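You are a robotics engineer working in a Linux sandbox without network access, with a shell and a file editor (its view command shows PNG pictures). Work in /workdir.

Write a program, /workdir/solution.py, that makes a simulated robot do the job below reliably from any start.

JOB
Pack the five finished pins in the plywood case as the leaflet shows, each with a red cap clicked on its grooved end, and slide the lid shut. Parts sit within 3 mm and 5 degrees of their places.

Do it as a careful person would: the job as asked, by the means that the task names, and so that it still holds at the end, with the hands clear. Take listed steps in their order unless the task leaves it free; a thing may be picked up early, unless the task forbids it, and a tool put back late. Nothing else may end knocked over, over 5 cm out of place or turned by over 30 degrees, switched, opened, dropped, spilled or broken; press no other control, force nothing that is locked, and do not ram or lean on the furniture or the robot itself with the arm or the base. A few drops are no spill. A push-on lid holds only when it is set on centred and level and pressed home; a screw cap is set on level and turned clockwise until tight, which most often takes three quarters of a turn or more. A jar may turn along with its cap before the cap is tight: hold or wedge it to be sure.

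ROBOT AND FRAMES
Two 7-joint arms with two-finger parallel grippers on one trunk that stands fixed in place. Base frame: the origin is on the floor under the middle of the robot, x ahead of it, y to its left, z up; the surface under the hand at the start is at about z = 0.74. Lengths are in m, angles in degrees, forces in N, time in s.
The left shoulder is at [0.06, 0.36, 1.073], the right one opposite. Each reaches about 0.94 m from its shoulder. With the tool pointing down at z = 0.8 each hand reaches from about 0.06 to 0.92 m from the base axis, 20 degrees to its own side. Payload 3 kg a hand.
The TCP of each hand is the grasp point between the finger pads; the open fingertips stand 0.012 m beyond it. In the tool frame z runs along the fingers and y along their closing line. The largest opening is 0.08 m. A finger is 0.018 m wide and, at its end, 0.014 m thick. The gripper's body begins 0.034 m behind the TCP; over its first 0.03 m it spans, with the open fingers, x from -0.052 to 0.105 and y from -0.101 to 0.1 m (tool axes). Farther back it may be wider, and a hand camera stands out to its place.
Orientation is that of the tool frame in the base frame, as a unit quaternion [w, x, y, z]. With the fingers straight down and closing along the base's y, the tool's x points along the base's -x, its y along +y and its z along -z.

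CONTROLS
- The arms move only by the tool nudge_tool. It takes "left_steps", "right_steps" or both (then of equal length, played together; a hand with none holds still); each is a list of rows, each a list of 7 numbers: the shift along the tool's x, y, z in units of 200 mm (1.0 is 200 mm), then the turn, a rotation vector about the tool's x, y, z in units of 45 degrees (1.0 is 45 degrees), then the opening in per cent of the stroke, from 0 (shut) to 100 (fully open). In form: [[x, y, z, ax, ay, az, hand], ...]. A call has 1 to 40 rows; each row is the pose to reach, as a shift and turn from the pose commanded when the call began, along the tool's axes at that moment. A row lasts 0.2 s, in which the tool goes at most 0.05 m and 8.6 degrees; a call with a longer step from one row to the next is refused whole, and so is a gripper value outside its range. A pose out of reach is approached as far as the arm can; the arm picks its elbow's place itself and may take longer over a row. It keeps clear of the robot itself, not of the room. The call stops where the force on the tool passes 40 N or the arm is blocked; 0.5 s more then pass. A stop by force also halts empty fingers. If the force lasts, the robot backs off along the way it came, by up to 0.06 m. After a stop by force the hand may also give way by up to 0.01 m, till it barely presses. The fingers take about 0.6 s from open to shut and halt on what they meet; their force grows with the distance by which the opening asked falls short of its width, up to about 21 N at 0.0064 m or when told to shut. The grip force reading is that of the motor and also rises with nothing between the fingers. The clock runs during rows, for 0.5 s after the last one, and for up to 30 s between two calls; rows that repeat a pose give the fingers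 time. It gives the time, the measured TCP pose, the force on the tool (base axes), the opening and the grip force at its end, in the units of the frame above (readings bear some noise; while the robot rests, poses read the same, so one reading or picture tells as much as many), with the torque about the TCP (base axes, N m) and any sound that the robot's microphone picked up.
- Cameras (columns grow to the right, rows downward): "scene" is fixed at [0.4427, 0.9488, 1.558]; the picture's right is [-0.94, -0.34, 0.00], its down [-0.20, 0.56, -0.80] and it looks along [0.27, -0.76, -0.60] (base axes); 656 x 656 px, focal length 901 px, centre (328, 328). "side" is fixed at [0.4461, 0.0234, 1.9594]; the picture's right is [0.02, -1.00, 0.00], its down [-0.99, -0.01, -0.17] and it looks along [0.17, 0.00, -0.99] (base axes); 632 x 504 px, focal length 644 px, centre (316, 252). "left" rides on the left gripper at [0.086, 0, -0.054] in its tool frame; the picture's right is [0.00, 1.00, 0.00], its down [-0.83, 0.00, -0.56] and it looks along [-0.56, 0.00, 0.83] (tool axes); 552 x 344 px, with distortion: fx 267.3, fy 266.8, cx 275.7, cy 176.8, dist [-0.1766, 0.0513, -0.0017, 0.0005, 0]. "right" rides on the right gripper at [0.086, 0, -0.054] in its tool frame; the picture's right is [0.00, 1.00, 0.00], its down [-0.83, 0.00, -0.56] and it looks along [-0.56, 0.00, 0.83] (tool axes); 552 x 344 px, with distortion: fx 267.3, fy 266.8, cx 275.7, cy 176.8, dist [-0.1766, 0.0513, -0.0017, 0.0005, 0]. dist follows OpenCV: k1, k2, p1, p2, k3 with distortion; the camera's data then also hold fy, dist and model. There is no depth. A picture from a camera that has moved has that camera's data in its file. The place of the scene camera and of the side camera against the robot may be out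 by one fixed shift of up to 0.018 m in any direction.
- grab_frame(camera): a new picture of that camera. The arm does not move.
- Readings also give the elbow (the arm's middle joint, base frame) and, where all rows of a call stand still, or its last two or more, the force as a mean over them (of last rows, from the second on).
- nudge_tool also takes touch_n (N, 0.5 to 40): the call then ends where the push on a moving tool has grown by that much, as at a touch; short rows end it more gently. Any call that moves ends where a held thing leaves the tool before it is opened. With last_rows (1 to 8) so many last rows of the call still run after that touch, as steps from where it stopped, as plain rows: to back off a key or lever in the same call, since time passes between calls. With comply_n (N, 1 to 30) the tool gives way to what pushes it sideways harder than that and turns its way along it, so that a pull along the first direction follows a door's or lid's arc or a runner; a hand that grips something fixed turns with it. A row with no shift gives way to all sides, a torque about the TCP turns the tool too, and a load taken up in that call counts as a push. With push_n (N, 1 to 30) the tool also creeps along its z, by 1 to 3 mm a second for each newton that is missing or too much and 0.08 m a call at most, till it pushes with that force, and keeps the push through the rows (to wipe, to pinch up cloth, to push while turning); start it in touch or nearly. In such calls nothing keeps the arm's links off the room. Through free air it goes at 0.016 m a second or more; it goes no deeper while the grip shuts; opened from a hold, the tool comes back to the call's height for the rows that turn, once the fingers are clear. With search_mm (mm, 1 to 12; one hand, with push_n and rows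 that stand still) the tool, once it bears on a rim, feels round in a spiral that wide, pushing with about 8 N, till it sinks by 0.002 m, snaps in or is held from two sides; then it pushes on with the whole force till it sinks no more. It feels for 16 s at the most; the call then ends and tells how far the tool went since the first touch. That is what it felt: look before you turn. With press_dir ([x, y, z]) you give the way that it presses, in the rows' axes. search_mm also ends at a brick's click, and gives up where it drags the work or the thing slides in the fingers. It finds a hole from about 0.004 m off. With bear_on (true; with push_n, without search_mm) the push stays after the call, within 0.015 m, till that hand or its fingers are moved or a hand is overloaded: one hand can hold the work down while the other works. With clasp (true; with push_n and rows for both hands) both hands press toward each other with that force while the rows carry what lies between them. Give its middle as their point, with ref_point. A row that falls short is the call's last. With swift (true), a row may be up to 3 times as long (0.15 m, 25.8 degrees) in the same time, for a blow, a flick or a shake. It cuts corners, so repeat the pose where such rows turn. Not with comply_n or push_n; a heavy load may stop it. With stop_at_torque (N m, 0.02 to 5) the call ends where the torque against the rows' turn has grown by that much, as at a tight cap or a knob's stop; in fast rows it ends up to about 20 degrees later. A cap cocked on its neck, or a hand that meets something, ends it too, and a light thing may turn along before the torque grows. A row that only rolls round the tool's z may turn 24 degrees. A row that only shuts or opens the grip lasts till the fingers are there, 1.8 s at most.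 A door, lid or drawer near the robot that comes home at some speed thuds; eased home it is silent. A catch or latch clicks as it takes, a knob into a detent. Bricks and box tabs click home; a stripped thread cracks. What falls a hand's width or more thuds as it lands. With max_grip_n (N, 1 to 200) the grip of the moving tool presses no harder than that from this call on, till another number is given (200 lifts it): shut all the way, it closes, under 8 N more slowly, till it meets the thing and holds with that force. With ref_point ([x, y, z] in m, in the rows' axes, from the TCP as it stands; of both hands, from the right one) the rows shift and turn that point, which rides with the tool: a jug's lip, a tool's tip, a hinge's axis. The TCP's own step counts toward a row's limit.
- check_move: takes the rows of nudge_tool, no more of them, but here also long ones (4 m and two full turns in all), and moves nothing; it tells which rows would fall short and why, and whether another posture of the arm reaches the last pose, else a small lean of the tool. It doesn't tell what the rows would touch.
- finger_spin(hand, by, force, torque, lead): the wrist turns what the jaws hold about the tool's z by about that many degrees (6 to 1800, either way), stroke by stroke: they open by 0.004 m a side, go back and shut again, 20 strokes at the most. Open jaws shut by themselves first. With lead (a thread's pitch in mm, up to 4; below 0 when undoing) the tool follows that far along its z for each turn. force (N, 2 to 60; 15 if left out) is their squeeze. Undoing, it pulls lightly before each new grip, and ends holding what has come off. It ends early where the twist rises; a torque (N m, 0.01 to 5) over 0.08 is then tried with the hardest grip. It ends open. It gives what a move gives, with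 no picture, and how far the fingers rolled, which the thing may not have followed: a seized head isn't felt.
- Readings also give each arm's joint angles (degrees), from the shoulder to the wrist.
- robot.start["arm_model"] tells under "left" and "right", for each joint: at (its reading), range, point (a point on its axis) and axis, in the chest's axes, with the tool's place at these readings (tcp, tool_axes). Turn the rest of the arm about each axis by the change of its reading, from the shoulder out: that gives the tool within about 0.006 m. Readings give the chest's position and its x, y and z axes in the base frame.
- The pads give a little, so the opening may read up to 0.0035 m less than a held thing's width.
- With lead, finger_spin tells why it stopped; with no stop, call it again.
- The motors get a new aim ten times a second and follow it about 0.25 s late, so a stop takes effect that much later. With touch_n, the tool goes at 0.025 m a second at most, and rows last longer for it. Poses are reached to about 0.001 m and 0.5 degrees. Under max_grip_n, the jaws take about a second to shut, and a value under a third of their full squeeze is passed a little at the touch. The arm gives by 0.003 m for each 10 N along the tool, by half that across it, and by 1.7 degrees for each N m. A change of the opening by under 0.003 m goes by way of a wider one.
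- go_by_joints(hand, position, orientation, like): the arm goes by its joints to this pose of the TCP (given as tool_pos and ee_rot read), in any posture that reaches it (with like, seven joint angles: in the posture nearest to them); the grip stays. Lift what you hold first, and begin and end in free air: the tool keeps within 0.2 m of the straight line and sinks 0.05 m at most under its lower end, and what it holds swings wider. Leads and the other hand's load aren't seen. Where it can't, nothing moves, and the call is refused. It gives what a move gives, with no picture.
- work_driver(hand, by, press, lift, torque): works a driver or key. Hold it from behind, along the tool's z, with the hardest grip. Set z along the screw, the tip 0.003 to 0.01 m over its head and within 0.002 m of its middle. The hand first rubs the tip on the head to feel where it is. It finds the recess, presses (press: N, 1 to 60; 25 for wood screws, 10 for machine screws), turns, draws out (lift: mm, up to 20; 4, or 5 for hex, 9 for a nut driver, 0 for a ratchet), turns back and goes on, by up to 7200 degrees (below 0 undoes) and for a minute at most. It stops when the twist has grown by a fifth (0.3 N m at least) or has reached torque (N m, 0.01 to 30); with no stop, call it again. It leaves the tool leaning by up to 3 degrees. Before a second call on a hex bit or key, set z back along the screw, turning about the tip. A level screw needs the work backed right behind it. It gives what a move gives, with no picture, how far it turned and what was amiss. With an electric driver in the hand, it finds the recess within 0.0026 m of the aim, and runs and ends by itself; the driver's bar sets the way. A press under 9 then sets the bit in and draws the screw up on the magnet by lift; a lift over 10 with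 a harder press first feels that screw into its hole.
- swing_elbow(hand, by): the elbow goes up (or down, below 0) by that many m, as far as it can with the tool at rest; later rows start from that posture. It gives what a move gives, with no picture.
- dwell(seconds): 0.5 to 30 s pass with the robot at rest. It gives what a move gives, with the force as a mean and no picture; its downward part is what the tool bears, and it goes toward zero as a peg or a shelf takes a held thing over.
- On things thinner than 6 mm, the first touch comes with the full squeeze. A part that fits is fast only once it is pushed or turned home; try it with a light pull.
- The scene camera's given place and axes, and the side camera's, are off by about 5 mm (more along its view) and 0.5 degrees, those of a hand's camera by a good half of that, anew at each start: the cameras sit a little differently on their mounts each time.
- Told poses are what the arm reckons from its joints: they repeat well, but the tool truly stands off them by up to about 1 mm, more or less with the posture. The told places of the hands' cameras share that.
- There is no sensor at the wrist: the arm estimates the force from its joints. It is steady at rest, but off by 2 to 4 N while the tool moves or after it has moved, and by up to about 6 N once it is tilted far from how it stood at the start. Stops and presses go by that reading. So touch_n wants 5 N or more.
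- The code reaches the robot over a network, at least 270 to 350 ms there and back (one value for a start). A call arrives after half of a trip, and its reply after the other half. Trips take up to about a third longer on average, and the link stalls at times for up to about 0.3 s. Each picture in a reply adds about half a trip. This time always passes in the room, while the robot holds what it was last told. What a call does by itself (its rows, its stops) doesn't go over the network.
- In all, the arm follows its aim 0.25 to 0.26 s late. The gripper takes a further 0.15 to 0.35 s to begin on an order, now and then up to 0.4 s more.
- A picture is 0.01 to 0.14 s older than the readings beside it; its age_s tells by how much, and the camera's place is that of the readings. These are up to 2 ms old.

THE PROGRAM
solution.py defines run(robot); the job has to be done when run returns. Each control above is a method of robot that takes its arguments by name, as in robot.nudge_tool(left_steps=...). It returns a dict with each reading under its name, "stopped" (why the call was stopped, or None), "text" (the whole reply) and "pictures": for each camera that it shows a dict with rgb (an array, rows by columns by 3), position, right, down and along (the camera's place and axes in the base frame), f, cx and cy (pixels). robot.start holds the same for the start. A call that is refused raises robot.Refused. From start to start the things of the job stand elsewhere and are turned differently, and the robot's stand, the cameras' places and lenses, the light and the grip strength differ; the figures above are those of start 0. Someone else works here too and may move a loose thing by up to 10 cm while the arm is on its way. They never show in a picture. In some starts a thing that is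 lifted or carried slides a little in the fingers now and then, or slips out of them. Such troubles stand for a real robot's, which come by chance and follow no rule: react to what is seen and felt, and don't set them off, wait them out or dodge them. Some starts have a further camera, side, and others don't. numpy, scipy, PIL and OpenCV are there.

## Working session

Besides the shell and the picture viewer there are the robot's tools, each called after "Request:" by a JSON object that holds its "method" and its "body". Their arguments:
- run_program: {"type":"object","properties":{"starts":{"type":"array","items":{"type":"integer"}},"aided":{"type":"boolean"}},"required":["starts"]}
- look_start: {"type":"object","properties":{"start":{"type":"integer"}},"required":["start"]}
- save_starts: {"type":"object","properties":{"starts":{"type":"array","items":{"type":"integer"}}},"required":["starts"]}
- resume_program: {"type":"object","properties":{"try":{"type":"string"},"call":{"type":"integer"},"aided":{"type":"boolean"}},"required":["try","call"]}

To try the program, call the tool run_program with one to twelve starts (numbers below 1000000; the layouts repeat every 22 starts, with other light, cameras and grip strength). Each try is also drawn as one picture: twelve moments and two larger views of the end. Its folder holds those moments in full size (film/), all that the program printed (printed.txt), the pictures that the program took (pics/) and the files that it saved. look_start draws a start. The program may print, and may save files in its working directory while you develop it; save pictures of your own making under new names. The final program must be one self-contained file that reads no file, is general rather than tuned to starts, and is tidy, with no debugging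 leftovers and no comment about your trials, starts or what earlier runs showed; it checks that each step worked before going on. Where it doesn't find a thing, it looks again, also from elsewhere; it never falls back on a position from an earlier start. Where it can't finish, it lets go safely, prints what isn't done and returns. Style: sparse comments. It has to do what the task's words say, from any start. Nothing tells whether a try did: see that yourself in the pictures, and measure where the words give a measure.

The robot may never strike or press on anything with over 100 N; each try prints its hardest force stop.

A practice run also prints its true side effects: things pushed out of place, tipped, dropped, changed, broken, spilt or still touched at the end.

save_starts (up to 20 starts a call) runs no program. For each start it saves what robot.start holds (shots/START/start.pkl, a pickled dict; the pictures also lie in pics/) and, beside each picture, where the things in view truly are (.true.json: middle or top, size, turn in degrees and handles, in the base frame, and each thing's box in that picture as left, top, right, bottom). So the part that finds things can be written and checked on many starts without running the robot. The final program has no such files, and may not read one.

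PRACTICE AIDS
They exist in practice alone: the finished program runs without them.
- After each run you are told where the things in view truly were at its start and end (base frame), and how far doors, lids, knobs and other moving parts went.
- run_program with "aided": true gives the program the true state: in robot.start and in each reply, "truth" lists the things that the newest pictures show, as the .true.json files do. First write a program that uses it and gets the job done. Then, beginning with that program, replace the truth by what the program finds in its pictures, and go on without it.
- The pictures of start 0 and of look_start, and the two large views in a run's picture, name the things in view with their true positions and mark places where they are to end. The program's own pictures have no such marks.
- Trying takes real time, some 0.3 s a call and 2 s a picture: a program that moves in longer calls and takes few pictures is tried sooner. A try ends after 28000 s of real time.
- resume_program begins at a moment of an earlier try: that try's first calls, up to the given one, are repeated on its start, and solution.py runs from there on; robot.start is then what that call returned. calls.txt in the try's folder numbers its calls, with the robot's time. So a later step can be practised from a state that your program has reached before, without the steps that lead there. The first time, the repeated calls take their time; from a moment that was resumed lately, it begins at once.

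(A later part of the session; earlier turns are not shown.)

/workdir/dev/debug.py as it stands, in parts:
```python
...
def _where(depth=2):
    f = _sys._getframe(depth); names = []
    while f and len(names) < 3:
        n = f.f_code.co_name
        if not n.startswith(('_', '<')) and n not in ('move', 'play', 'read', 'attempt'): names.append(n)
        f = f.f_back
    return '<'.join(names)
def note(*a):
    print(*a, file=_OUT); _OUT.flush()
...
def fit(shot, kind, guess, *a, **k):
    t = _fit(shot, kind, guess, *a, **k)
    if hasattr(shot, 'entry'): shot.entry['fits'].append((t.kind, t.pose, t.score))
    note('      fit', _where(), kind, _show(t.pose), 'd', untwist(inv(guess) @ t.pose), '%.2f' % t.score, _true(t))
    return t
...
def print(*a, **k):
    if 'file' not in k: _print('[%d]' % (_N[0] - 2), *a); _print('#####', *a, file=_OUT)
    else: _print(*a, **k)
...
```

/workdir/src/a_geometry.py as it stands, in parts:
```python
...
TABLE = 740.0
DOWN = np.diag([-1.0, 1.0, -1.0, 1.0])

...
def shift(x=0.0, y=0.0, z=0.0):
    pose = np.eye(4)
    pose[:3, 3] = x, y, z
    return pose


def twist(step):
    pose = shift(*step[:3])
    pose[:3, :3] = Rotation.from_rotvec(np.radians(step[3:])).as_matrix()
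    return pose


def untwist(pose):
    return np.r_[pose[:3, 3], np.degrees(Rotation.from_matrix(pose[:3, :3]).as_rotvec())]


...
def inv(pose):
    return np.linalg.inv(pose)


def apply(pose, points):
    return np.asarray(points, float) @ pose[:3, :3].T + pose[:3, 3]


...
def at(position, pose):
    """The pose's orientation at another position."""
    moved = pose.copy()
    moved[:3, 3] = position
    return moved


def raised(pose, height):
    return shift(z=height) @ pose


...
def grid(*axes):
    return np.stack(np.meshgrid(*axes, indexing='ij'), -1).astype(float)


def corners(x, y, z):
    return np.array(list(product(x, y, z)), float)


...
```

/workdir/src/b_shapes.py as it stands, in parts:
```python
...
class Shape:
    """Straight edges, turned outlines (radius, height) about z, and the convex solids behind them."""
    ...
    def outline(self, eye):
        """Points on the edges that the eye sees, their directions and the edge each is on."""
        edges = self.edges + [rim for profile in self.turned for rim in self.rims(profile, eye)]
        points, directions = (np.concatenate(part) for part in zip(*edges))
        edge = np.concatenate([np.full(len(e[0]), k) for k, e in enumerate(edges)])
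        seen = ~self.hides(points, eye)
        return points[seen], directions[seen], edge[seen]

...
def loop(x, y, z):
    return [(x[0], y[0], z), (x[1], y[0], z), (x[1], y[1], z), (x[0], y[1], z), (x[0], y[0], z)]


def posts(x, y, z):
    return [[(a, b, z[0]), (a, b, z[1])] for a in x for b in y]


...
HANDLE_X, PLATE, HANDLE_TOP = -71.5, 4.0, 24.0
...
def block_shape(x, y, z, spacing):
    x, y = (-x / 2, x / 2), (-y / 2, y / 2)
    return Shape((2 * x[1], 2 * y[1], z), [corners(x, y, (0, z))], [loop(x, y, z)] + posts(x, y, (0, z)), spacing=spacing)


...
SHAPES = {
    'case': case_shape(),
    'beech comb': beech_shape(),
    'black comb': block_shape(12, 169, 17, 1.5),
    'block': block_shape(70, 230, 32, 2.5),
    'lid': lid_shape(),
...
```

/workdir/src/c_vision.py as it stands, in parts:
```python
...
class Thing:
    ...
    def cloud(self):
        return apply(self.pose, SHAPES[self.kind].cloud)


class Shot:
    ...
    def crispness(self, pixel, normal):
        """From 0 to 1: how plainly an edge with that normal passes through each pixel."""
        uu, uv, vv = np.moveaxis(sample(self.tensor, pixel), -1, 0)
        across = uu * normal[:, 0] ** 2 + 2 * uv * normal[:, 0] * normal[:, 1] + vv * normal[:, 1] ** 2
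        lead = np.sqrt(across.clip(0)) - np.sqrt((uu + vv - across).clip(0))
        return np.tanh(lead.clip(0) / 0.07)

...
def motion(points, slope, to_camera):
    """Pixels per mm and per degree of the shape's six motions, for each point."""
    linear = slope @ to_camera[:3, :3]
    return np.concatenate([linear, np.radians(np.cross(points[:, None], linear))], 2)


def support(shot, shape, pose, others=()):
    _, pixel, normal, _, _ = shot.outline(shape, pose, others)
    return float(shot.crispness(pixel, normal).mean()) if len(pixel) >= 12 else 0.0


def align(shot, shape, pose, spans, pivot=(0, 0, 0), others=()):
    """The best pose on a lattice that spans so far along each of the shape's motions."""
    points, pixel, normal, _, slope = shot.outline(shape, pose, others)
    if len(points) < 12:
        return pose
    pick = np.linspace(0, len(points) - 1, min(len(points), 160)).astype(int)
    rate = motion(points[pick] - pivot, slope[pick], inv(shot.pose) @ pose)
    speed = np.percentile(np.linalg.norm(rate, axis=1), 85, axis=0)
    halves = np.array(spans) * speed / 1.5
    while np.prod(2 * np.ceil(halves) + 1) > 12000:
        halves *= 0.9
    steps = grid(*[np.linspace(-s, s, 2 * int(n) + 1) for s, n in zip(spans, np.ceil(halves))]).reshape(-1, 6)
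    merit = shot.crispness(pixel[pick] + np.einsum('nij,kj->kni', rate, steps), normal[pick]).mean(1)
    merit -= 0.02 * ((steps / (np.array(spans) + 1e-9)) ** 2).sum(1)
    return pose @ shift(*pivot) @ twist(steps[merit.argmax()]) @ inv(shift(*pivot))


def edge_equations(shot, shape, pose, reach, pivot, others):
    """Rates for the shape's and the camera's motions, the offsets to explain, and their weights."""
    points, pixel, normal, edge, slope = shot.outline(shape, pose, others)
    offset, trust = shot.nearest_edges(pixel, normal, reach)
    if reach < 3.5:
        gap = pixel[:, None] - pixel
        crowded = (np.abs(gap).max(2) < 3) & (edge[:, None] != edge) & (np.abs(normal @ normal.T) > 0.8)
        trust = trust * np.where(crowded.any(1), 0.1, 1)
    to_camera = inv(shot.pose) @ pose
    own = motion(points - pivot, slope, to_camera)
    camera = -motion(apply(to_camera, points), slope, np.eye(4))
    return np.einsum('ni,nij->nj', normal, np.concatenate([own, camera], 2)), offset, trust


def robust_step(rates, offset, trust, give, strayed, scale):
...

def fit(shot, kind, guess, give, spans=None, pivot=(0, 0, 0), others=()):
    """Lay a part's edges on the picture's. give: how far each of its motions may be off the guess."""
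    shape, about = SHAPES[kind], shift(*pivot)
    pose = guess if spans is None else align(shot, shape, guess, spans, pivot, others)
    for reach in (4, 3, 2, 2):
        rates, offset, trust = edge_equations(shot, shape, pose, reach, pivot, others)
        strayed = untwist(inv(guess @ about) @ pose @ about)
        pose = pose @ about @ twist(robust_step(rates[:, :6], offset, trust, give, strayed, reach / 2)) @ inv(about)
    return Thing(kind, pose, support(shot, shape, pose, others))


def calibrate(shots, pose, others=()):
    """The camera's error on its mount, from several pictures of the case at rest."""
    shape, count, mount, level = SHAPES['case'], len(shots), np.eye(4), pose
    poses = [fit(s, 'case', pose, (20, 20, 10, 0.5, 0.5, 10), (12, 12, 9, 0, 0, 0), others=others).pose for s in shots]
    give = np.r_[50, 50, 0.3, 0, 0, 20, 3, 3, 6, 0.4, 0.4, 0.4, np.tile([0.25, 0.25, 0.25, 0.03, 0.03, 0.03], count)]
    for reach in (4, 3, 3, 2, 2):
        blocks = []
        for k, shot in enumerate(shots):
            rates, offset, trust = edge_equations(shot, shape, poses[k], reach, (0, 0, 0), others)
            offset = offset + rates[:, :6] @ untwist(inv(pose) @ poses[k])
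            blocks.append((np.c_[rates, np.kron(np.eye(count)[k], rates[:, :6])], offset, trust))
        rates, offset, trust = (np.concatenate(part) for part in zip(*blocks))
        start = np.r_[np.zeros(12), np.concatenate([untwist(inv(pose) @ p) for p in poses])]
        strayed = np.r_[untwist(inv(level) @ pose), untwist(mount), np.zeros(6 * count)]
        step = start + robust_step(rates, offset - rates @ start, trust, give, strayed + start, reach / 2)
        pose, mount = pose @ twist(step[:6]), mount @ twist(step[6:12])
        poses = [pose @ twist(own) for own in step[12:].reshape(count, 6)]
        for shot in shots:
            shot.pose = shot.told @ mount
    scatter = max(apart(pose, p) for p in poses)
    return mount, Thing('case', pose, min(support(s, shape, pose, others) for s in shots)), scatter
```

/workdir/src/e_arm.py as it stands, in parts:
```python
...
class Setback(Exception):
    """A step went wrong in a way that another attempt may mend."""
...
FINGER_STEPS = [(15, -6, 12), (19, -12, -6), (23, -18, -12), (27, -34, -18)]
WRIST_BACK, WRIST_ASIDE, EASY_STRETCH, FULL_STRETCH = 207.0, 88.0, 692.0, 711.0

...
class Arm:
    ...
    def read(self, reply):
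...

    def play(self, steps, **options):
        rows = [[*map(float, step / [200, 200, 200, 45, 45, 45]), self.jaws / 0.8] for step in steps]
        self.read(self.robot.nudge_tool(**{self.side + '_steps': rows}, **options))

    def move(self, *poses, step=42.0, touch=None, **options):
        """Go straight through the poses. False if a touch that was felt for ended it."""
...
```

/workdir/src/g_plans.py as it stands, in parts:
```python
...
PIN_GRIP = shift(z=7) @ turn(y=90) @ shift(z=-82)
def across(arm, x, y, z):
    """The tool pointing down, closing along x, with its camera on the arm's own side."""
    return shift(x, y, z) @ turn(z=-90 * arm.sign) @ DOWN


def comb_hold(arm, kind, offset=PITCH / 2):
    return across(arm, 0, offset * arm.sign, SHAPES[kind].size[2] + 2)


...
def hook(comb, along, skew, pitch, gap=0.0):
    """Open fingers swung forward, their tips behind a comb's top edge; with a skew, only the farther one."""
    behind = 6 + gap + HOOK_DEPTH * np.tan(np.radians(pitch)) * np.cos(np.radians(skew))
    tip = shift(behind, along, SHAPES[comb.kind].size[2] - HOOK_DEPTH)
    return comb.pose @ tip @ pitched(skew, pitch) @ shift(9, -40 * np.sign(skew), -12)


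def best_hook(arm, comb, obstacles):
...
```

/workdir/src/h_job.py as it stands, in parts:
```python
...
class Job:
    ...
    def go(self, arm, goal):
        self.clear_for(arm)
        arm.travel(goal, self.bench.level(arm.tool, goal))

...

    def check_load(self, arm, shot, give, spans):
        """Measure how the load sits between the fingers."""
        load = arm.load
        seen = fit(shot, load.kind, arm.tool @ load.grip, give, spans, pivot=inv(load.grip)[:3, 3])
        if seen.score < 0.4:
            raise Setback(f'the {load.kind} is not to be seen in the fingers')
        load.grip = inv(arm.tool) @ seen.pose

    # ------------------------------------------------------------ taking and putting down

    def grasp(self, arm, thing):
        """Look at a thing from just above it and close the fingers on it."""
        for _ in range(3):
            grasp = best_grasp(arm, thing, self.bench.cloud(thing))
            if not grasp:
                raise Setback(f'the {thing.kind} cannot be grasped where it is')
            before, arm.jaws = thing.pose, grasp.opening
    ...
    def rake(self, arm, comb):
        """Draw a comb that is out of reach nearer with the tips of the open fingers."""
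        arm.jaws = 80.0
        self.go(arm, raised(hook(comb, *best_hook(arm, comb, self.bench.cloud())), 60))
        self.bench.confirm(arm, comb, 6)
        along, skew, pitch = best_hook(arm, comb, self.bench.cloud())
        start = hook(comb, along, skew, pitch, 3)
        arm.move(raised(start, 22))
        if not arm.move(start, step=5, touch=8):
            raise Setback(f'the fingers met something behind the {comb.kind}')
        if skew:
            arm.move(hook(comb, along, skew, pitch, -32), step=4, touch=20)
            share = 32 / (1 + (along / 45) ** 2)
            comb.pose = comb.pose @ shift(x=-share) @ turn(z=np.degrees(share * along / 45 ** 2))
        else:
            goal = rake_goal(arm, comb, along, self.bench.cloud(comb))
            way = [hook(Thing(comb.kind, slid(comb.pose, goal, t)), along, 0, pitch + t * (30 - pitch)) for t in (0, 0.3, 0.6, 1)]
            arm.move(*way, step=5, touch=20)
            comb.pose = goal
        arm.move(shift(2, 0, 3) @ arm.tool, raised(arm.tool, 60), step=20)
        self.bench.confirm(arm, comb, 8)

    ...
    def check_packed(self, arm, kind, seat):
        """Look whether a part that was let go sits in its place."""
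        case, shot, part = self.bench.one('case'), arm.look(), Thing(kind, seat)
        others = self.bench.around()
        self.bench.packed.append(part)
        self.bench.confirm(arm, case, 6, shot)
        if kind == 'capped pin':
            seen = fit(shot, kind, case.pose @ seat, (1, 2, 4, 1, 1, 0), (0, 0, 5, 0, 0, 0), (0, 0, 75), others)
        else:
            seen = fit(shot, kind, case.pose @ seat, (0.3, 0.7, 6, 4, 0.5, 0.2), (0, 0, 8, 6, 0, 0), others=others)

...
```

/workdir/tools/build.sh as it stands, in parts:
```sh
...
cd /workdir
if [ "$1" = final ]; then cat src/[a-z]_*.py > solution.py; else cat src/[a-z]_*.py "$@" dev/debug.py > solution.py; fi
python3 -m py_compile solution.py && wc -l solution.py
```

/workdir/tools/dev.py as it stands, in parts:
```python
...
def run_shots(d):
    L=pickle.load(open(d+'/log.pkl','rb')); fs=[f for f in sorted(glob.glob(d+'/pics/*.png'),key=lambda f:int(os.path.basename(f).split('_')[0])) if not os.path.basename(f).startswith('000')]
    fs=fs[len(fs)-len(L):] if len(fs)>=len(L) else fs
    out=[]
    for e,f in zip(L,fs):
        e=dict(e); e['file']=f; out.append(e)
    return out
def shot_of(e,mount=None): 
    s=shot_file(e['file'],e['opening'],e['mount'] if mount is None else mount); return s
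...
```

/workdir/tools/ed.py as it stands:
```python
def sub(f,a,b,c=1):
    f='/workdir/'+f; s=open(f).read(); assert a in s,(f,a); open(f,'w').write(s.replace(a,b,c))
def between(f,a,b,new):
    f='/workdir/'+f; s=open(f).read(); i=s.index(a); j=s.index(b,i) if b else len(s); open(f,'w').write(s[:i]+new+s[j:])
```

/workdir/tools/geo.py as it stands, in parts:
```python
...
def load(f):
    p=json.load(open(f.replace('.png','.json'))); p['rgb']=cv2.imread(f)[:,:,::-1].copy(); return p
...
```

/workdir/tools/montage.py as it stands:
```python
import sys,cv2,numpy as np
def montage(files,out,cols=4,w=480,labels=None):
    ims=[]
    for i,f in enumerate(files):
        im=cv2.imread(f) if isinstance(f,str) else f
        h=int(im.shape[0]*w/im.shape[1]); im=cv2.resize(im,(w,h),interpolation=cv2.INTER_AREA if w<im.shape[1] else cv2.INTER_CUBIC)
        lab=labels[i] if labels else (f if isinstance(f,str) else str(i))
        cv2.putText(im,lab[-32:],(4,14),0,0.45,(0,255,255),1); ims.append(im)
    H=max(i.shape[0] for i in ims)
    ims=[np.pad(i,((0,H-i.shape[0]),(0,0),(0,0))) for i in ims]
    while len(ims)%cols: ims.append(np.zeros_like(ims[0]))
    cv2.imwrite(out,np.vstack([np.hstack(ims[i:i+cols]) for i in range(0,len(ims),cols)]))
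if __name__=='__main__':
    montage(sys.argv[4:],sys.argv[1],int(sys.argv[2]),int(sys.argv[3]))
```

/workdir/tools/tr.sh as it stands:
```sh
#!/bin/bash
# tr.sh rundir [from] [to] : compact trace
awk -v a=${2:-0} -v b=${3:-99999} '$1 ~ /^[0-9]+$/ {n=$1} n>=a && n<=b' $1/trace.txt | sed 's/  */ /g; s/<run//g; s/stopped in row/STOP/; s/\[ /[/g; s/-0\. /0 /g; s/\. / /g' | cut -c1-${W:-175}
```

View /workdir/view/a.png

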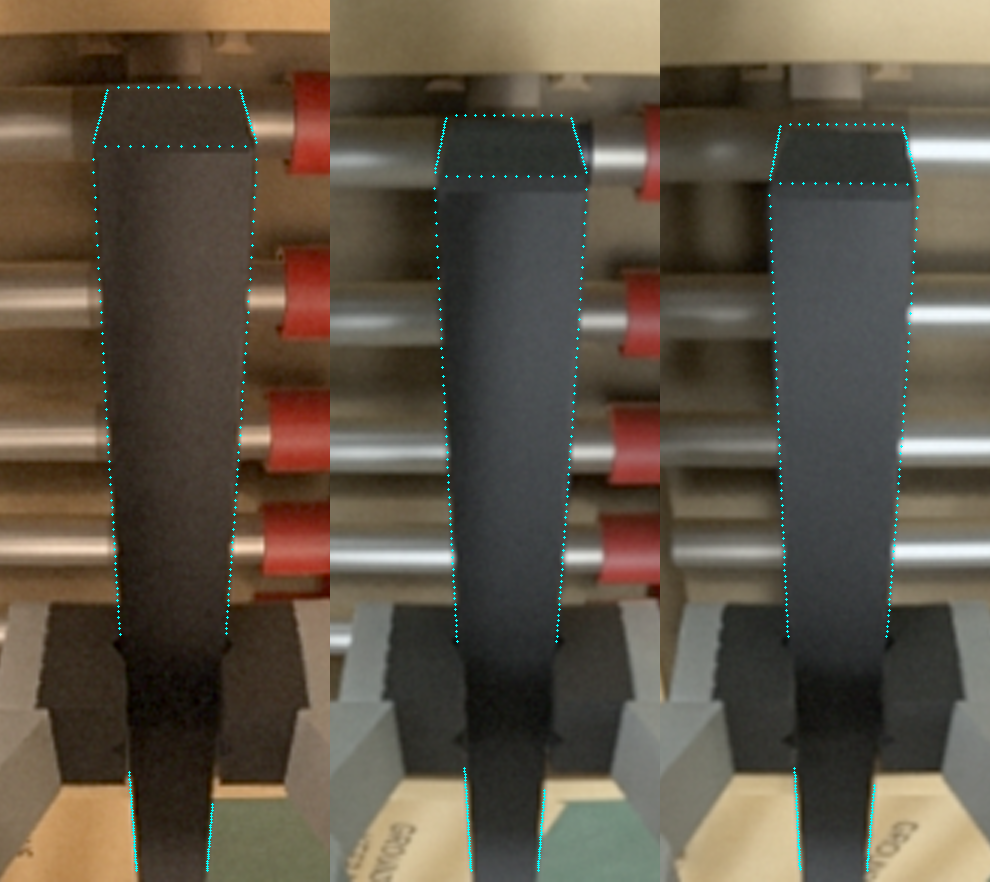

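```bash
cd /workdir && grep -h "check_load<pack_comb" runs/012_start0/trace.txt runs/013_start*/trace.txt | sed 's/  */ /g' | cut -c1-200 | head -20; W=200 tools/tr.sh runs/012_start0 245 251 | head -12; ./py - <<'EOF'
from dev import *
E={e['n']:e for e in run_shots('/workdir/runs/012_start0')}
print([o for o in E[251]['truth'] if 'black' in o['name']])
EOF
```

```text
 fit check_load<pack_comb<run beech comb [716.4 -46.2 83.4 0.2 -0.1 5.7] d [-0.2 0.5 0.2 0. 0. -0.1] 0.67 ERR [0.4 0.7 0.4] tilt 3 yaw -0.3
 fit check_load<pack_comb<run beech comb [640.6 -54.8 82.2 0. -0.2 5.6] d [-0.3 0.2 0.1 -0. 0. -0.2] 0.79 ERR [-0.4 0.2 0.2] tilt 0 yaw -0.4
 fit check_load<pack_comb<run black comb [718.7 -45.7 84.1 1.5 0.1 5.7] d [ 0.3 -0.4 1.5 1.3 -0. 0.1] 0.78 ERR [1.7 0. 0.6] tilt 1 yaw -0.3
 fit check_load<pack_comb<run black comb [645.8 -54.1 83.4 -0.1 -0. 5.9] d [ 0.3 -2.4 1. -0. -0. -0.1] 0.86 ERR [ 1.8 -1.1 -0.1] tilt 2 yaw -0.1
 fit check_load<pack_comb<run beech comb [706.9 -55.7 83.7 0.6 0.2 5.9] d [-0.1 0.2 0.1 0.4 0. 0.1] 0.77 ERR [-0. 0.2 0.7] tilt 1 yaw -0.1
 fit check_load<pack_comb<run beech comb [632.8 -66.1 83.6 0.4 -0.3 5.5] d [-0.2 0.3 1.3 0.5 -0. 0. ] 0.81 ERR [-0.2 0.9 0.6] tilt 2 yaw 0.5
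 fit check_load<pack_comb<run black comb [712.5 -63.7 83.3 0.7 -0.2 5.8] d [ 0.1 -0.6 0.2 0.8 -0. -0.1] 0.72 ERR [ 1.5 -0.8 -0.2] tilt 2 yaw -0.2
 fit check_load<pack_comb<run beech comb [726.5 -41.1 81.9 0.1 -0.1 0.7] d [ 0.1 0.3 0.2 0.2 -0. 0.2] 0.73 ERR [ 0.4 0.8 -0.1] tilt 1 yaw -0.3
 fit check_load<pack_comb<run beech comb [652.5 -45.8 83.3 0. 0.2 -0.1] d [ 0.2 -0.9 0.4 -0. 0. -0. ] 0.85 ERR [0.6 0.2 1.3] tilt 0 yaw -0.1
 fit check_load<pack_comb<run black comb [726.1 -42.9 83.6 -1. -0.4 0.4] d [ 0. 2.6 0.1 -0.8 0. -0. ] 0.22 ERR [-0.9 5.2 0.1] tilt 1 yaw 0.4
 fit check_load<pack_comb<run black comb [727.1 -43.8 81.6 0.7 -0.2 0.3] d [ 0. 3.3 -0.1 0.3 0. 0. ] 0.21 ERR [-0.9 5.1 0.1] tilt 0 yaw 0.3
 fit check_load<pack_comb<run black comb [726.8 -46.2 83.8 -0.2 -0.1 0.1] d [ 0.1 2.8 -0.1 0.1 -0. -0. ] 0.23 ERR [-0.2 4.8 0.3] tilt 0 yaw 0.1
 fit check_load<pack_comb<run black comb [728.3 -44.6 84. -0.7 -0.3 0.2] d [-0. 3.8 0.1 -0.6 0. -0. ] 0.22 ERR [-0.8 5.5 0.5] tilt 0 yaw 0.2
 fit check_load<pack_comb<run black comb [726.4 -45.7 83.6 -1.4 -0.2 -0.1] d [ 0. 2.2 0.1 -1.1 0. -0. ] 0.24 ERR [-0.6 4.5 1.1] tilt 0 yaw -0.1
 fit check_load<pack_comb<run black comb [726.6 -44.7 83.2 -0.6 0.1 0.1] d [ 0. 3.5 0.1 -0.6 -0. -0. ] 0.26 ERR [-1.4 5.4 2.7] tilt 2 yaw 0.1
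 fit check_load<pack_comb<run beech comb [696.9 -66.7 82.5 0.3 0.1 5. ] d [-0.3 -0.6 0.6 0.2 0. -0.1] 0.70 ERR [-0.1 0.2 0.5] tilt 0 yaw 0.0
 fit check_load<pack_comb<run beech comb [622.4 -77.3 83.6 0.1 -0. 5.2] d [-0.3 -1. 0.8 0. 0. -0.1] 0.82 ERR [ 0.4 -0.3 0.6] tilt 0 yaw 0.2
 fit check_load<pack_comb<run black comb [694.2 -73.9 83.2 0.7 0. 6.4] d [-0.3 1.4 0.2 0.4 0. 0.2] 0.72 ERR [-0.8 -0. -0.3] tilt 0 yaw 0.4
 fit check_load<pack_comb<run beech comb [736.2 -21.7 84.2 0.4 0.2 -0.5] d [-0.5 -1. 0.6 0.3 0. -0.2] 0.72 ERR [-0.7 0.3 0.2] tilt 0 yaw -0.5
 fit check_load<pack_comb<run beech comb [661.1 -23.2 84.3 0.2 0.2 -1.1] d [-0.4 -0.6 0.5 0.1 0. -0.2] 0.76 ERR [-0.9 0.7 0.3] tilt 2 yaw -0.1
245 LOOK l confirm<grasp<take drift [1.2 0.5 0.1]
 fit confirm<grasp<take black comb [848 215.8 0 0 0 -1.2] d [-0.2 -0.8 0 0 0 0 ] 0.88 ERR [1 -1.2 0.5] tilt 0 yaw -0.2
246 501.3 l grasp<take<fetch [843.2 230.8 47.3] yaw -91.1 [0 -8.] w 21.3 F [1.5 -0.3 -1.3] q 3 64 10 62 -14 46 -75 
247 503.3 l grasp<take<fetch [847.7 231.3 18.3] yaw -91.1 [-0.5 -8.2] w 21.3 F [-1 -1.2 -1.1] q 3 69 10 58 -14 46 -76 
248 504.8 l set_jaws<close_on<grasp [848 231.7 18.8] yaw -91.1 [-0.5 -8.2] w 11.5 F [0.2 -0.7 0.7] q 3 69 10 58 -14 46 -76 
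249 506.5 l take<fetch<pack_comb [847.6 231.8 58.7] yaw -91.1 [-0.5 -8.2] w 11.5 F [0.6 -0.5 -1.1] q 3 64 10 62 -13 48 -76 
250 509.8 l travel<go<pack_comb [716.7 -30.6 101.9] yaw -84.3 [0.1 0.1] w 11.5 F [0.9 -0.7 -1.1] q 23 56 12 66 -12 59 -48 
251 LOOK l pack_comb drift [1.1 0.2 0.3]
 fit check_load<pack_comb black comb [718.7 -45.7 84.1 1.5 0.1 5.7] d [0.3 -0.4 1.5 1.3 0 0.1] 0.78 ERR [1.7 0 0.6] tilt 1 yaw -0.3
 fit confirm<pack_comb case [681.6 -51.5 0 0 0 5.9] d [0.7 -1.1 0 0 0 0 ] 0.86 ERR [1.6 -0.5 0 ] tilt 0 yaw -0.1
[{'name': 'black comb', 'centre': [0.717, -0.046, 0.832], 'size': [0.169, 0.012, 0.017], 'yaw': -84.0, 'tilt': 1, 'foot_top_z': [0.823, 0.842]}, {'name': 'black comb', 'centre': [0.881, 0.178, 0.748], 'size': [0.169, 0.012, 0.017], 'yaw': -89.0, 'tilt': 0, 'foot_top_z': [0.74, 0.757]}]
```

```bash
cd /workdir && ./py - <<'EOF'
from ed import *
f='src/c_vision.py'
between(f,'def align(','def edge_equations','''def align(shot, shape, pose, spans, about, others):
    """The best pose on a lattice that spans so far along each of the shape's motions."""
    points, pixel, normal, _, slope = shot.outline(shape, pose, others)
    if len(points) < 12:
        return pose
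    pick = np.linspace(0, len(points) - 1, min(len(points), 160)).astype(int)
    rate = motion(apply(inv(about), points[pick]), slope[pick], inv(shot.pose) @ pose @ about)
    speed = np.percentile(np.linalg.norm(rate, axis=1), 85, axis=0)
    halves = np.array(spans) * speed / 1.5
    while np.prod(2 * np.ceil(halves) + 1) > 9000:
        halves *= 0.9
    steps = grid(*[np.linspace(-s, s, 2 * int(n) + 1) for s, n in zip(spans, np.ceil(halves))]).reshape(-1, 6)
    moves = (steps @ rate.reshape(-1, 6).T).reshape(len(steps), -1, 2)
    merit = shot.crispness(pixel[pick] + moves, normal[pick]).mean(1)
    merit -= 0.02 * ((steps / (np.array(spans) + 1e-9)) ** 2).sum(1)
    return moved(pose, steps[merit.argmax()], about)


''')
sub(f,'def edge_equations(shot, shape, pose, reach, pivot, others):','def edge_equations(shot, shape, pose, reach, about, others):')
sub(f,'own = motion(points - pivot, slope, to_camera)','own = motion(apply(inv(about), points), slope, to_camera @ about)')
between(f,'def fit(','def calibrate','''def fit(shot, kind, guess, give, spans=None, about=ORIGIN, others=()):
    """Lay a part's edges on the picture's. give: how far each motion, in the frame about, may be off the guess."""
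    shape = SHAPES[kind]
    pose = guess if spans is None else align(shot, shape, guess, spans, about, others)
    for reach in (4, 3, 2, 2):
        rates, offset, trust = edge_equations(shot, shape, pose, reach, about, others)
        strayed = untwist(inv(guess @ about) @ pose @ about)
        pose = moved(pose, robust_step(rates[:, :6], offset, trust, give, strayed, reach / 2), about)
    return Thing(kind, pose, support(shot, shape, pose, others))


def fit_held(shot, kind, grip):
    """A held part, which may have slid along the pads and swung about the closing line."""
    about, slides = inv(grip) @ shift(z=4), {'capped pin': range(-24, 25, 6), 'cap': (0,)}.get(kind, (-6, 0, 6))
    tries = []
    for x, z, swing in product(slides, (0,) if kind == 'capped pin' else (0, 5), (0, -8, 8)):
        guess = moved(shot.tool @ grip, (x, 0, z, 0, swing, 0), about)
        seen = fit(shot, kind, guess, (3, 0.6, 1.5, 1, 4, 0.5), (3.2, 0.6, 2.5, 0, 4, 0), about)
        _, _, sunk, _, swung, _ = untwist(inv(shot.tool @ grip @ about) @ seen.pose @ about)
        tries.append((seen.score - abs(sunk) / 150 - abs(swung) / 400, seen))
    return max(tries, key=lambda pair: pair[0])[1]


''')
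sub(f,'reach, (0, 0, 0), others)','reach, ORIGIN, others)')
sub(f,"""    moved = pose.copy()""","",1) if False else None
f='src/a_geometry.py'
sub(f,"DOWN = np.diag([-1.0, 1.0, -1.0, 1.0])","ORIGIN, DOWN = np.eye(4), np.diag([-1.0, 1.0, -1.0, 1.0])")
sub(f,'''    moved = pose.copy()
    moved[:3, 3] = position
    return moved
''','''    return shift(*position - pose[:3, 3]) @ pose


def moved(pose, step, about):
    """The pose after a step that is given in a frame of its own."""
    return pose @ about @ twist(np.array(step, float)) @ inv(about)
''')
f='src/b_shapes.py'
sub(f,"""    return Shape((2 * x[1], 2 * y[1], z), [corners(x, y, (0, z))], [loop(x, y, z)] + posts(x, y, (0, z)), spacing=spacing)""",
"""    lines = [loop(x, y, z)] + posts(x, y, (0, z)) + [[(x[0], end, 0), (x[1], end, 0)] for end in y]
    return Shape((2 * x[1], 2 * y[1], z), [corners(x, y, (0, z))], lines, spacing=spacing)""")
EOF
cat > tools/held_test.py <<'EOF'
from dev import *
class L: sign=1
class Rr: sign=-1
NAMES={'lid':('lid',12),'beech comb':('beech',10),'black comb':('black',8.5),'cap':('cap',9),'capped pin':('pin',75)}
def nominal(kind,side):
    a=L if side=='left' else Rr
    if 'comb' in kind: return inv(comb_hold(a,kind))
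    if kind=='capped pin': return PIN_GRIP
    if kind=='cap': return inv(shift(z=17)@DOWN)
    return inv(across(a,HANDLE_X,0,20))
kinds=os.environ.get('KINDS','comb,pin,cap,lid').split(',')
for d in sys.argv[1:]:
    for e in run_shots('/workdir/runs/'+d):
        w=e['where'].split('<')[0]
        if w not in ('pack_comb','pack_pin','cap_pin','shut_lid','check_load'): continue
        f=[f for f in e['fits'] if f[0] in NAMES]
        if not f or f[0][0].split()[-1] not in kinds: continue
        kind=f[0][0]; s=shot_of(e); g=nominal(kind,e['side']); t0=time.time(); t=fit_held(s,kind,g); dt=time.time()-t0
        name,h=NAMES[kind]; c=apply(t.pose,(0,0,h)); o=min([o for o in e['truth'] if name in o['name']],key=lambda o:np.linalg.norm(1000*np.array(o['centre'])-c))
        ab=inv(g)@shift(z=4)
        print(d[4:],e['n'],kind[-4:],untwist(inv(s.tool@g@ab)@t.pose@ab).round(1),'%.2f (%.2f)'%(t.score,f[0][2]),'E',(c-1000*np.array(o['centre'])).round(1),o['tilt'],'%.1fs'%dt)
EOF
./py tools/held_test.py 013_start10 013_start17 | sed 's/  */ /g;s/\[ /[/g'
```

```text
start10 36 comb [0.2 0.2 -0.8 0.3 0. -0.3] 0.74 (0.73) E [0.4 0. 0.4] 1 1.4s
start10 57 comb [0.6 0.1 -0.6 -0.3 0. 0.1] 0.85 (0.85) E [0.5 0.2 1.4] 0 1.3s
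start10 72 cap [0.4 0.3 -0.6 -0.1 7.1 0. ] 1.00 (0.94) E [-0.3 1.9 1.4] 1 0.1s
start10 94 pin [0.3 0.3 1.6 -0.1 -0. -0.1] 0.92 (0.52) E [0.8 0.6 0.9] 90 1.6s
start10 111 cap [-0.7 0.2 -1.1 -0.1 6.9 0. ] 1.00 (0.91) E [0.4 1.8 1.4] 1 0.1s
start10 133 pin [-0.4 0.3 1. -0. -0.3 0. ] 0.82 (0.47) E [0.2 2.2 1.8] 90 1.6s
start10 148 cap [-0.2 0.3 -1.3 -0.1 6.9 0. ] 1.00 (0.90) E [-0.2 1.4 1.9] 1 0.1s
start10 170 pin [0.1 0.4 1.1 -0. -0.7 -0.1] 0.91 (0.81) E [-0. 1.1 1.3] 90 1.5s
start10 184 cap [1.2 0.3 -0.8 -0.1 0.4 0. ] 0.96 (0.92) E [0.4 1.2 1.6] 0 0.1s
start10 205 pin [-0. 0.4 1.1 -0. -0.5 -0.1] 0.89 (0.78) E [0.9 1.7 1.1] 90 1.4s
start10 220 cap [0.6 0.2 -1.2 -0.1 -0.1 -0. ] 0.97 (0.95) E [1. 1. 1.3] 1 0.1s
start10 241 pin [-0. 0.4 0.9 -0. -0.2 -0.1] 0.92 (0.53) E [0.6 1.6 1.6] 90 1.3s
start10 255 comb [-1.2 0.4 0.1 0.1 0.7 0.1] 0.82 (0.22) E [0.4 1.3 -0.1] 1 0.8s
start10 265 comb [-1.8 0.4 -0.1 -0.1 0. 0. ] 0.83 (0.21) E [0.5 0. 0.4] 0 0.8s
start10 275 comb [-1.6 0.4 -0.1 -0.2 0.4 0. ] 0.84 (0.23) E [1.1 0.4 0.5] 0 0.9s
start10 285 comb [-1.7 0.4 -0.1 -0.3 0.1 0. ] 0.86 (0.22) E [0.7 -0.2 0.6] 0 0.8s
start10 295 comb [-1.3 0.4 -0.1 -0. 0.7 0. ] 0.85 (0.24) E [0.7 0.8 1. ] 0 0.8s
start10 305 comb [-1.5 0.4 2.1 -0.1 2.7 -0. ] 0.88 (0.26) E [-0. 0.5 -0.2] 2 0.8s
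start17 48 comb [-0.3 0.3 0.3 0.2 -0.7 0.4] 0.71 (0.70) E [-0.1 1. -0.1] 0 1.1s
start17 62 comb [0.8 0.3 -0.7 -0.1 -0.1 0.2] 0.82 (0.82) E [0.4 -0.4 0.6] 0 1.1s
start17 79 cap [0.1 0.1 -1.1 -0. 6.8 0. ] 1.00 (1.00) E [-0.6 -0.7 1.5] 0 0.1s
start17 98 pin [-0.1 0.2 -0.1 -0. -1.1 -0. ] 0.93 (0.94) E [-0.2 -0.8 2.4] 90 1.2s
start17 112 cap [-0.3 0. -1. -0. 7.1 0. ] 1.00 (1.00) E [-0.6 -0.8 1.4] 0 0.0s
start17 131 pin [-0.2 0. 0.9 0. 0.3 0.2] 0.75 (0.74) E [-0.8 -0.3 1. ] 90 1.4s
start17 145 cap [0.6 0. -0.8 -0. 6.6 0. ] 1.00 (0.97) E [-0.7 -0.1 2. ] 0 0.1s
start17 167 pin [-18.3 0.1 -0. -0. -0.4 -0. ] 0.88 (0.55) E [-0.1 -0.3 2. ] 90 1.8s
start17 186 pin [-18.4 0.1 1. -0. -4. 0. ] 0.90 (0.63) E [-0. -0.8 0.8] 96 1.7s
start17 205 pin [-18.4 0.1 -0.1 -0. -13.1 0.1] 0.91 (0.72) E [-0.9 0.1 -0.9] 101 1.5s
start17 223 pin [-18.2 -0. 0.3 -0. -13.5 0.2] 0.80 (0.67) E [-1. -0.4 -2.5] 99 1.4s
start17 239 cap [1.3 0. -0.3 -0. 0.3 0. ] 1.00 (1.00) E [-0.9 -0.4 1.4] 0 0.1s
start17 257 pin [0.2 0.2 0.6 -0. -0.1 0. ] 0.79 (0.81) E [-0.4 -0.5 3.2] 89 1.3s
start17 272 cap [0.3 0. -0.7 -0. 7.2 0. ] 0.93 (0.95) E [-0.1 -0.4 1.1] 0 0.1s
start17 293 pin [0.6 0.1 -0.2 -0. -0.1 0.1] 0.85 (0.83) E [-0. -0.2 1.7] 90 1.3s
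start17 309 comb [-0.7 0.1 -0.4 -0.2 -0. -0.1] 0.75 (0.72) E [-0.6 -1.4 0.3] 0 0.8s
```

```bash
cd /workdir && ./py - <<'EOF'
from ed import *
f='src/c_vision.py'
between(f,'def fit_held(','def calibrate','''def fit_held(shot, kind, grip):
    """A held part, which may have slid along the pads and swung about the closing line."""
    about, tries = inv(grip) @ shift(z=4), []
    starts = {'capped pin': (range(-24, 25, 6), [0], (0, -8, 8)), 'cap': ([0], (0, 4, 8), [0])}
    give = (1.5, 0.6, 1.5, 1, 1, 0.5) if kind == 'cap' else (3, 0.6, 1.5, 1, 4, 0.5)
    for x, z, swing in product(*starts.get(kind, ((-6, 0, 6), (0, 5), (0, -8, 8)))):
        guess = moved(shot.tool @ grip, (x, 0, z, 0, swing, 0), about)
        seen = fit(shot, kind, guess, give, (give[0], 0.6, 2.5, 0, give[4], 0), about)
        _, _, sunk, _, swung, _ = untwist(inv(shot.tool @ grip @ about) @ seen.pose @ about)
        tries.append((seen.score - abs(sunk) / 150 - abs(swung) / 400, seen))
    return max(tries, key=lambda pair: pair[0])[1]


''')
f='src/h_job.py'
between(f,'    def check_load(','    # ------------------------------------------------------------ taking','''    def check_load(self, arm, shot):
        """Measure how the load sits between the fingers."""
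        seen = fit_held(shot, arm.load.kind, arm.load.grip)
        if seen.score < 0.5:
            raise Setback(f'the {seen.kind} is not to be seen in the fingers')
        arm.load.grip = inv(arm.tool) @ seen.pose

''')
import re
s=open('/workdir/'+f).read()
s=re.sub(r'self\.check_load\(arm, shot, .*\)\n','self.check_load(arm, shot)\n',s)
s=s.replace("(0, 0, 5, 0, 0, 0), (0, 0, 75), others)","(0, 0, 5, 0, 0, 0), shift(z=75), others)")
s=s.replace("self.go(arm, raised(hook(comb, *best_hook(arm, comb, self.bench.cloud())), 60))","self.go(arm, shift(-45, 0, 65) @ hook(comb, *best_hook(arm, comb, self.bench.cloud())))")
s=s.replace("        arm.move(raised(start, 22))\n","        arm.move(shift(-20, 0, 50) @ start, raised(start, 22))\n")
s=s.replace("arm.move(shift(2, 0, 3) @ arm.tool, raised(arm.tool, 60), step=20)","arm.move(shift(2, 0, 3) @ arm.tool, raised(arm.tool, 50), shift(-45, 0, 70) @ arm.tool, step=20)")
open('/workdir/'+f,'w').write(s)
f='src/e_arm.py'
sub(f,"    def play(self","""    def can_face(self, tool):
        \"\"\"Whether the wrist rolls far enough to have the camera on the far side, as in that pose.\"\"\"
        x, y, _ = apply(tool, (0, 0, -WRIST_BACK)) - self.shoulder
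        return self.sign * (np.degrees(np.arctan2(-tool[0, 1], tool[1, 1]) - np.arctan2(y, x)) % 360 - 180) > -WRIST_ROLL

    def play(self""")
sub(f,"WRIST_BACK, WRIST_ASIDE, EASY_STRETCH, FULL_STRETCH = 207.0, 88.0, 692.0, 711.0","WRIST_BACK, WRIST_ASIDE, WRIST_ROLL, EASY_STRETCH, FULL_STRETCH = 207.0, 88.0, 24.0, 692.0, 711.0")
f='dev/debug.py'
sub(f,"    if hasattr(shot, 'entry'): shot","    if _sys._getframe(1).f_code.co_name == 'fit_held': return t\n    return _tell(shot, t, guess)\n_fit_held = fit_held\n_fh = lambda: 0\ndef _held(shot, kind, grip):\n    t = _fit_held(shot, kind, grip); ab = inv(grip) @ shift(z=4)\n    return _tell(shot, t, shot.tool @ grip, ab)\nfit_held = _held\ndef _tell(shot, t, guess, ab=np.eye(4)):\n    kind = t.kind\n    if hasattr(shot, 'entry'): shot")
sub(f,"untwist(inv(guess) @ t.pose)","untwist(inv(guess @ ab) @ t.pose @ ab)")
sub(f,"note('      fit', _where(),","note('      fit', _where(3),")
EOF
grep -h "rake" runs/013_start*/trace.txt runs/012*/trace.txt| grep -v -e fit -e LOOK | sed 's/  */ /g;s/\[ /[/g' | awk '{ $2=""; print }' | cut -c1-170 | awk 'NR%4==1' | head -24
```

```text
253  l travel<go<rake [818.3 52.3 123.9] yaw -151.5 [-26.6 -24.1] w 80.0 F [-0.7 0.6 0.6] q -9 62 39 80 -30 18 -122
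284  l travel<go<rake [853.6 184.8 166. ] yaw -181.8 [-26.8 -22.2] w 80.0 F [0.7 -0.9 1.1] q -158 -50 164 76 57 39 -209
45  r rake<fetch<pack_comb [903.4 -276. 48.9] yaw 157.5 [-13.7 -33.4] w 80.0 F [0.2 0.5 -0.1] q 3 69 5 60 -50 26 -114
316  l travel<go<rake [846.2 113.9 120. ] yaw -147.1 [0.5 -29.5] w 79.9 F [-1.4 1. 1. ] q 11 55 9 74 -36 26 -104
350  l travel<go<rake [883.2 155.4 83.6] yaw -180.2 [-0.4 -36.1] w 79.9 F [-0.2 0.9 1.3] q -2 67 23 64 -62 24 -127
270  l travel<go<rake [905.9 259.1 82.9] yaw -180.4 [-0.2 -36. ] w 79.4 F [-1.1 -2.7 -1.1] q -6 67 18 65 -48 18 -143
314  l travel<go<rake [908.3 259.8 83.5] yaw -180.4 [-0.1 -36.4] w 79.4 F [-0.7 -1.4 -1.2] q -150 -72 145 63 54 20 -199
50  r rake<fetch<pack_comb [925.1 -279.4 26.5] yaw 175.1 [-4.3 -47.8] w 80.0 F [-3. 0. -1.] q 0 80 3 49 -61 7 -118
262  l rake<fetch<pack_comb [895.9 178. 45.2] yaw -178.8 [1. -42.1] w 80.0 F [-0.9 -0.5 -2.6] q 8 71 3 60 -52 12 -123
```

```bash
cd /workdir && W=150 tools/tr.sh runs/013_start1 252 266 | grep -v fit; ./py - <<'EOF'
import pickle
s=pickle.load(open('/workdir/shots/0/start.pkl','rb'))
print(s['arm_model']['left']['range'],s['arm_model']['right']['range'])
EOF
grep -h " park" runs/01[23]_start*/trace.txt | sed 's/  */ /g;s/\[ /[/g' | sed 's/.* \([lr]\) .* q /\1 /' | head -40 | paste - - - -; for r in runs/01[23]_start*; do echo $r $(grep -c ' q -1[0-9][0-9] ' $r/trace.txt) $(grep -c ' q 1[0-9][0-9] ' $r/trace.txt); done
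```

```text
252 LOOK l check_packed<pack_comb drift [0.4 -0.1 0.4]
253 508.9 l travel<go<rake [818.3 52.3 123.9] yaw -151.5 [-26.6 -24.1] w 80.0 F [-0.7 0.6 0.6] q -9 62 39 80 -30 18 -122 
254 512.4 l travel<go<rake [879.9 109.8 94 ] yaw -230.3 [-41.7 -34.6] w 80.0 F [-0.5 1.1 0.9] q -24 99 76 63 -67 22 -210 
##### Setback: the left arm did not get there (None).
255 514.2 l regroup [879.7 110.1 199.6] yaw -230.0 [-41.5 -34.4] w 80.0 F [-1.5 1.2 0.8] q -28 87 75 70 -63 25 -203 
256 515.6 r regroup [449.1 -450.6 308.1] yaw -0.1 [0.1 -0.3] w 19.2 F [0.1 0.5 -0.4] q 0 -25 -13 148 -6 57 -8 
257 521.2 l travel<park<clear_for [584 342.5 299.9] yaw -71.2 [-11.9 -12.1] w 80.0 F [0.8 -1.9 -0.1] q -104 27 106 135 -22 42 -56 
258 524.7 l travel<park<clear_for [450.6 451.4 310.6] yaw -0.3 [-0.1 0.3] w 80.0 F [0 -0.6 -1.8] q -142 36 132 145 -29 64 10 
259 528.9 r travel<view<survey [799.5 -329.7 257.5] yaw 90.2 [0.1 0.1] w 80.0 F [-0.6 2.3 -1.1] q 5 40 -4 72 3 69 -89 
260 LOOK r view<survey<regroup drift [0 -0.2 -0.4]
261 534.6 r travel<park<clear_for [449.9 -449.3 311.5] yaw -0.1 [0 0.2] w 80.0 F [1.4 1.6 -1.1] q 1 -25 -13 147 -7 58 -8 
262 538.5 l travel<view<survey [799.9 330.2 260.5] yaw -89.8 [0 -0.2] w 80.0 F [0.3 1.2 0.2] q -147 -50 131 70 36 76 -104 
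263 LOOK l view<survey<regroup drift [0.7 1.4 -0.2]
264 543.5 l travel<go<rake [853 184.6 168 ] yaw -181.8 [-26.5 -22.4] w 80.0 F [-1 1.2 0.5] q -158 -50 164 76 57 38 -209 
##### Setback: the left arm did not get there (None).
265 544.9 l regroup [852.8 185.2 199.9] yaw -181.6 [-26.7 -22.3] w 80.0 F [-0.9 0.3 -0.5] q -154 -48 157 77 60 43 -208 
266 546.3 r regroup [449.9 -449.2 311.6] yaw -0.1 [0 0.2] w 80.0 F [0.2 1.4 -0.2] q 1 -25 -13 147 -7 58 -8 
[[-164.0, 164.0], [-99.0, 99.0], [-164.0, 164.0], [6.0, 174.0], [-164.0, 164.0], [-33.0, 179.0], [-209.0, 119.0]] [[-164.0, 164.0], [-99.0, 99.0], [-164.0, 164.0], [6.0, 174.0], [-164.0, 164.0], [-33.0, 179.0], [-209.0, 119.0]]
runs/012_start0 0 0
runs/013_start1 16 0
runs/013_start10 0 0
runs/013_start17 2 0
runs/013_start9 7 0
```

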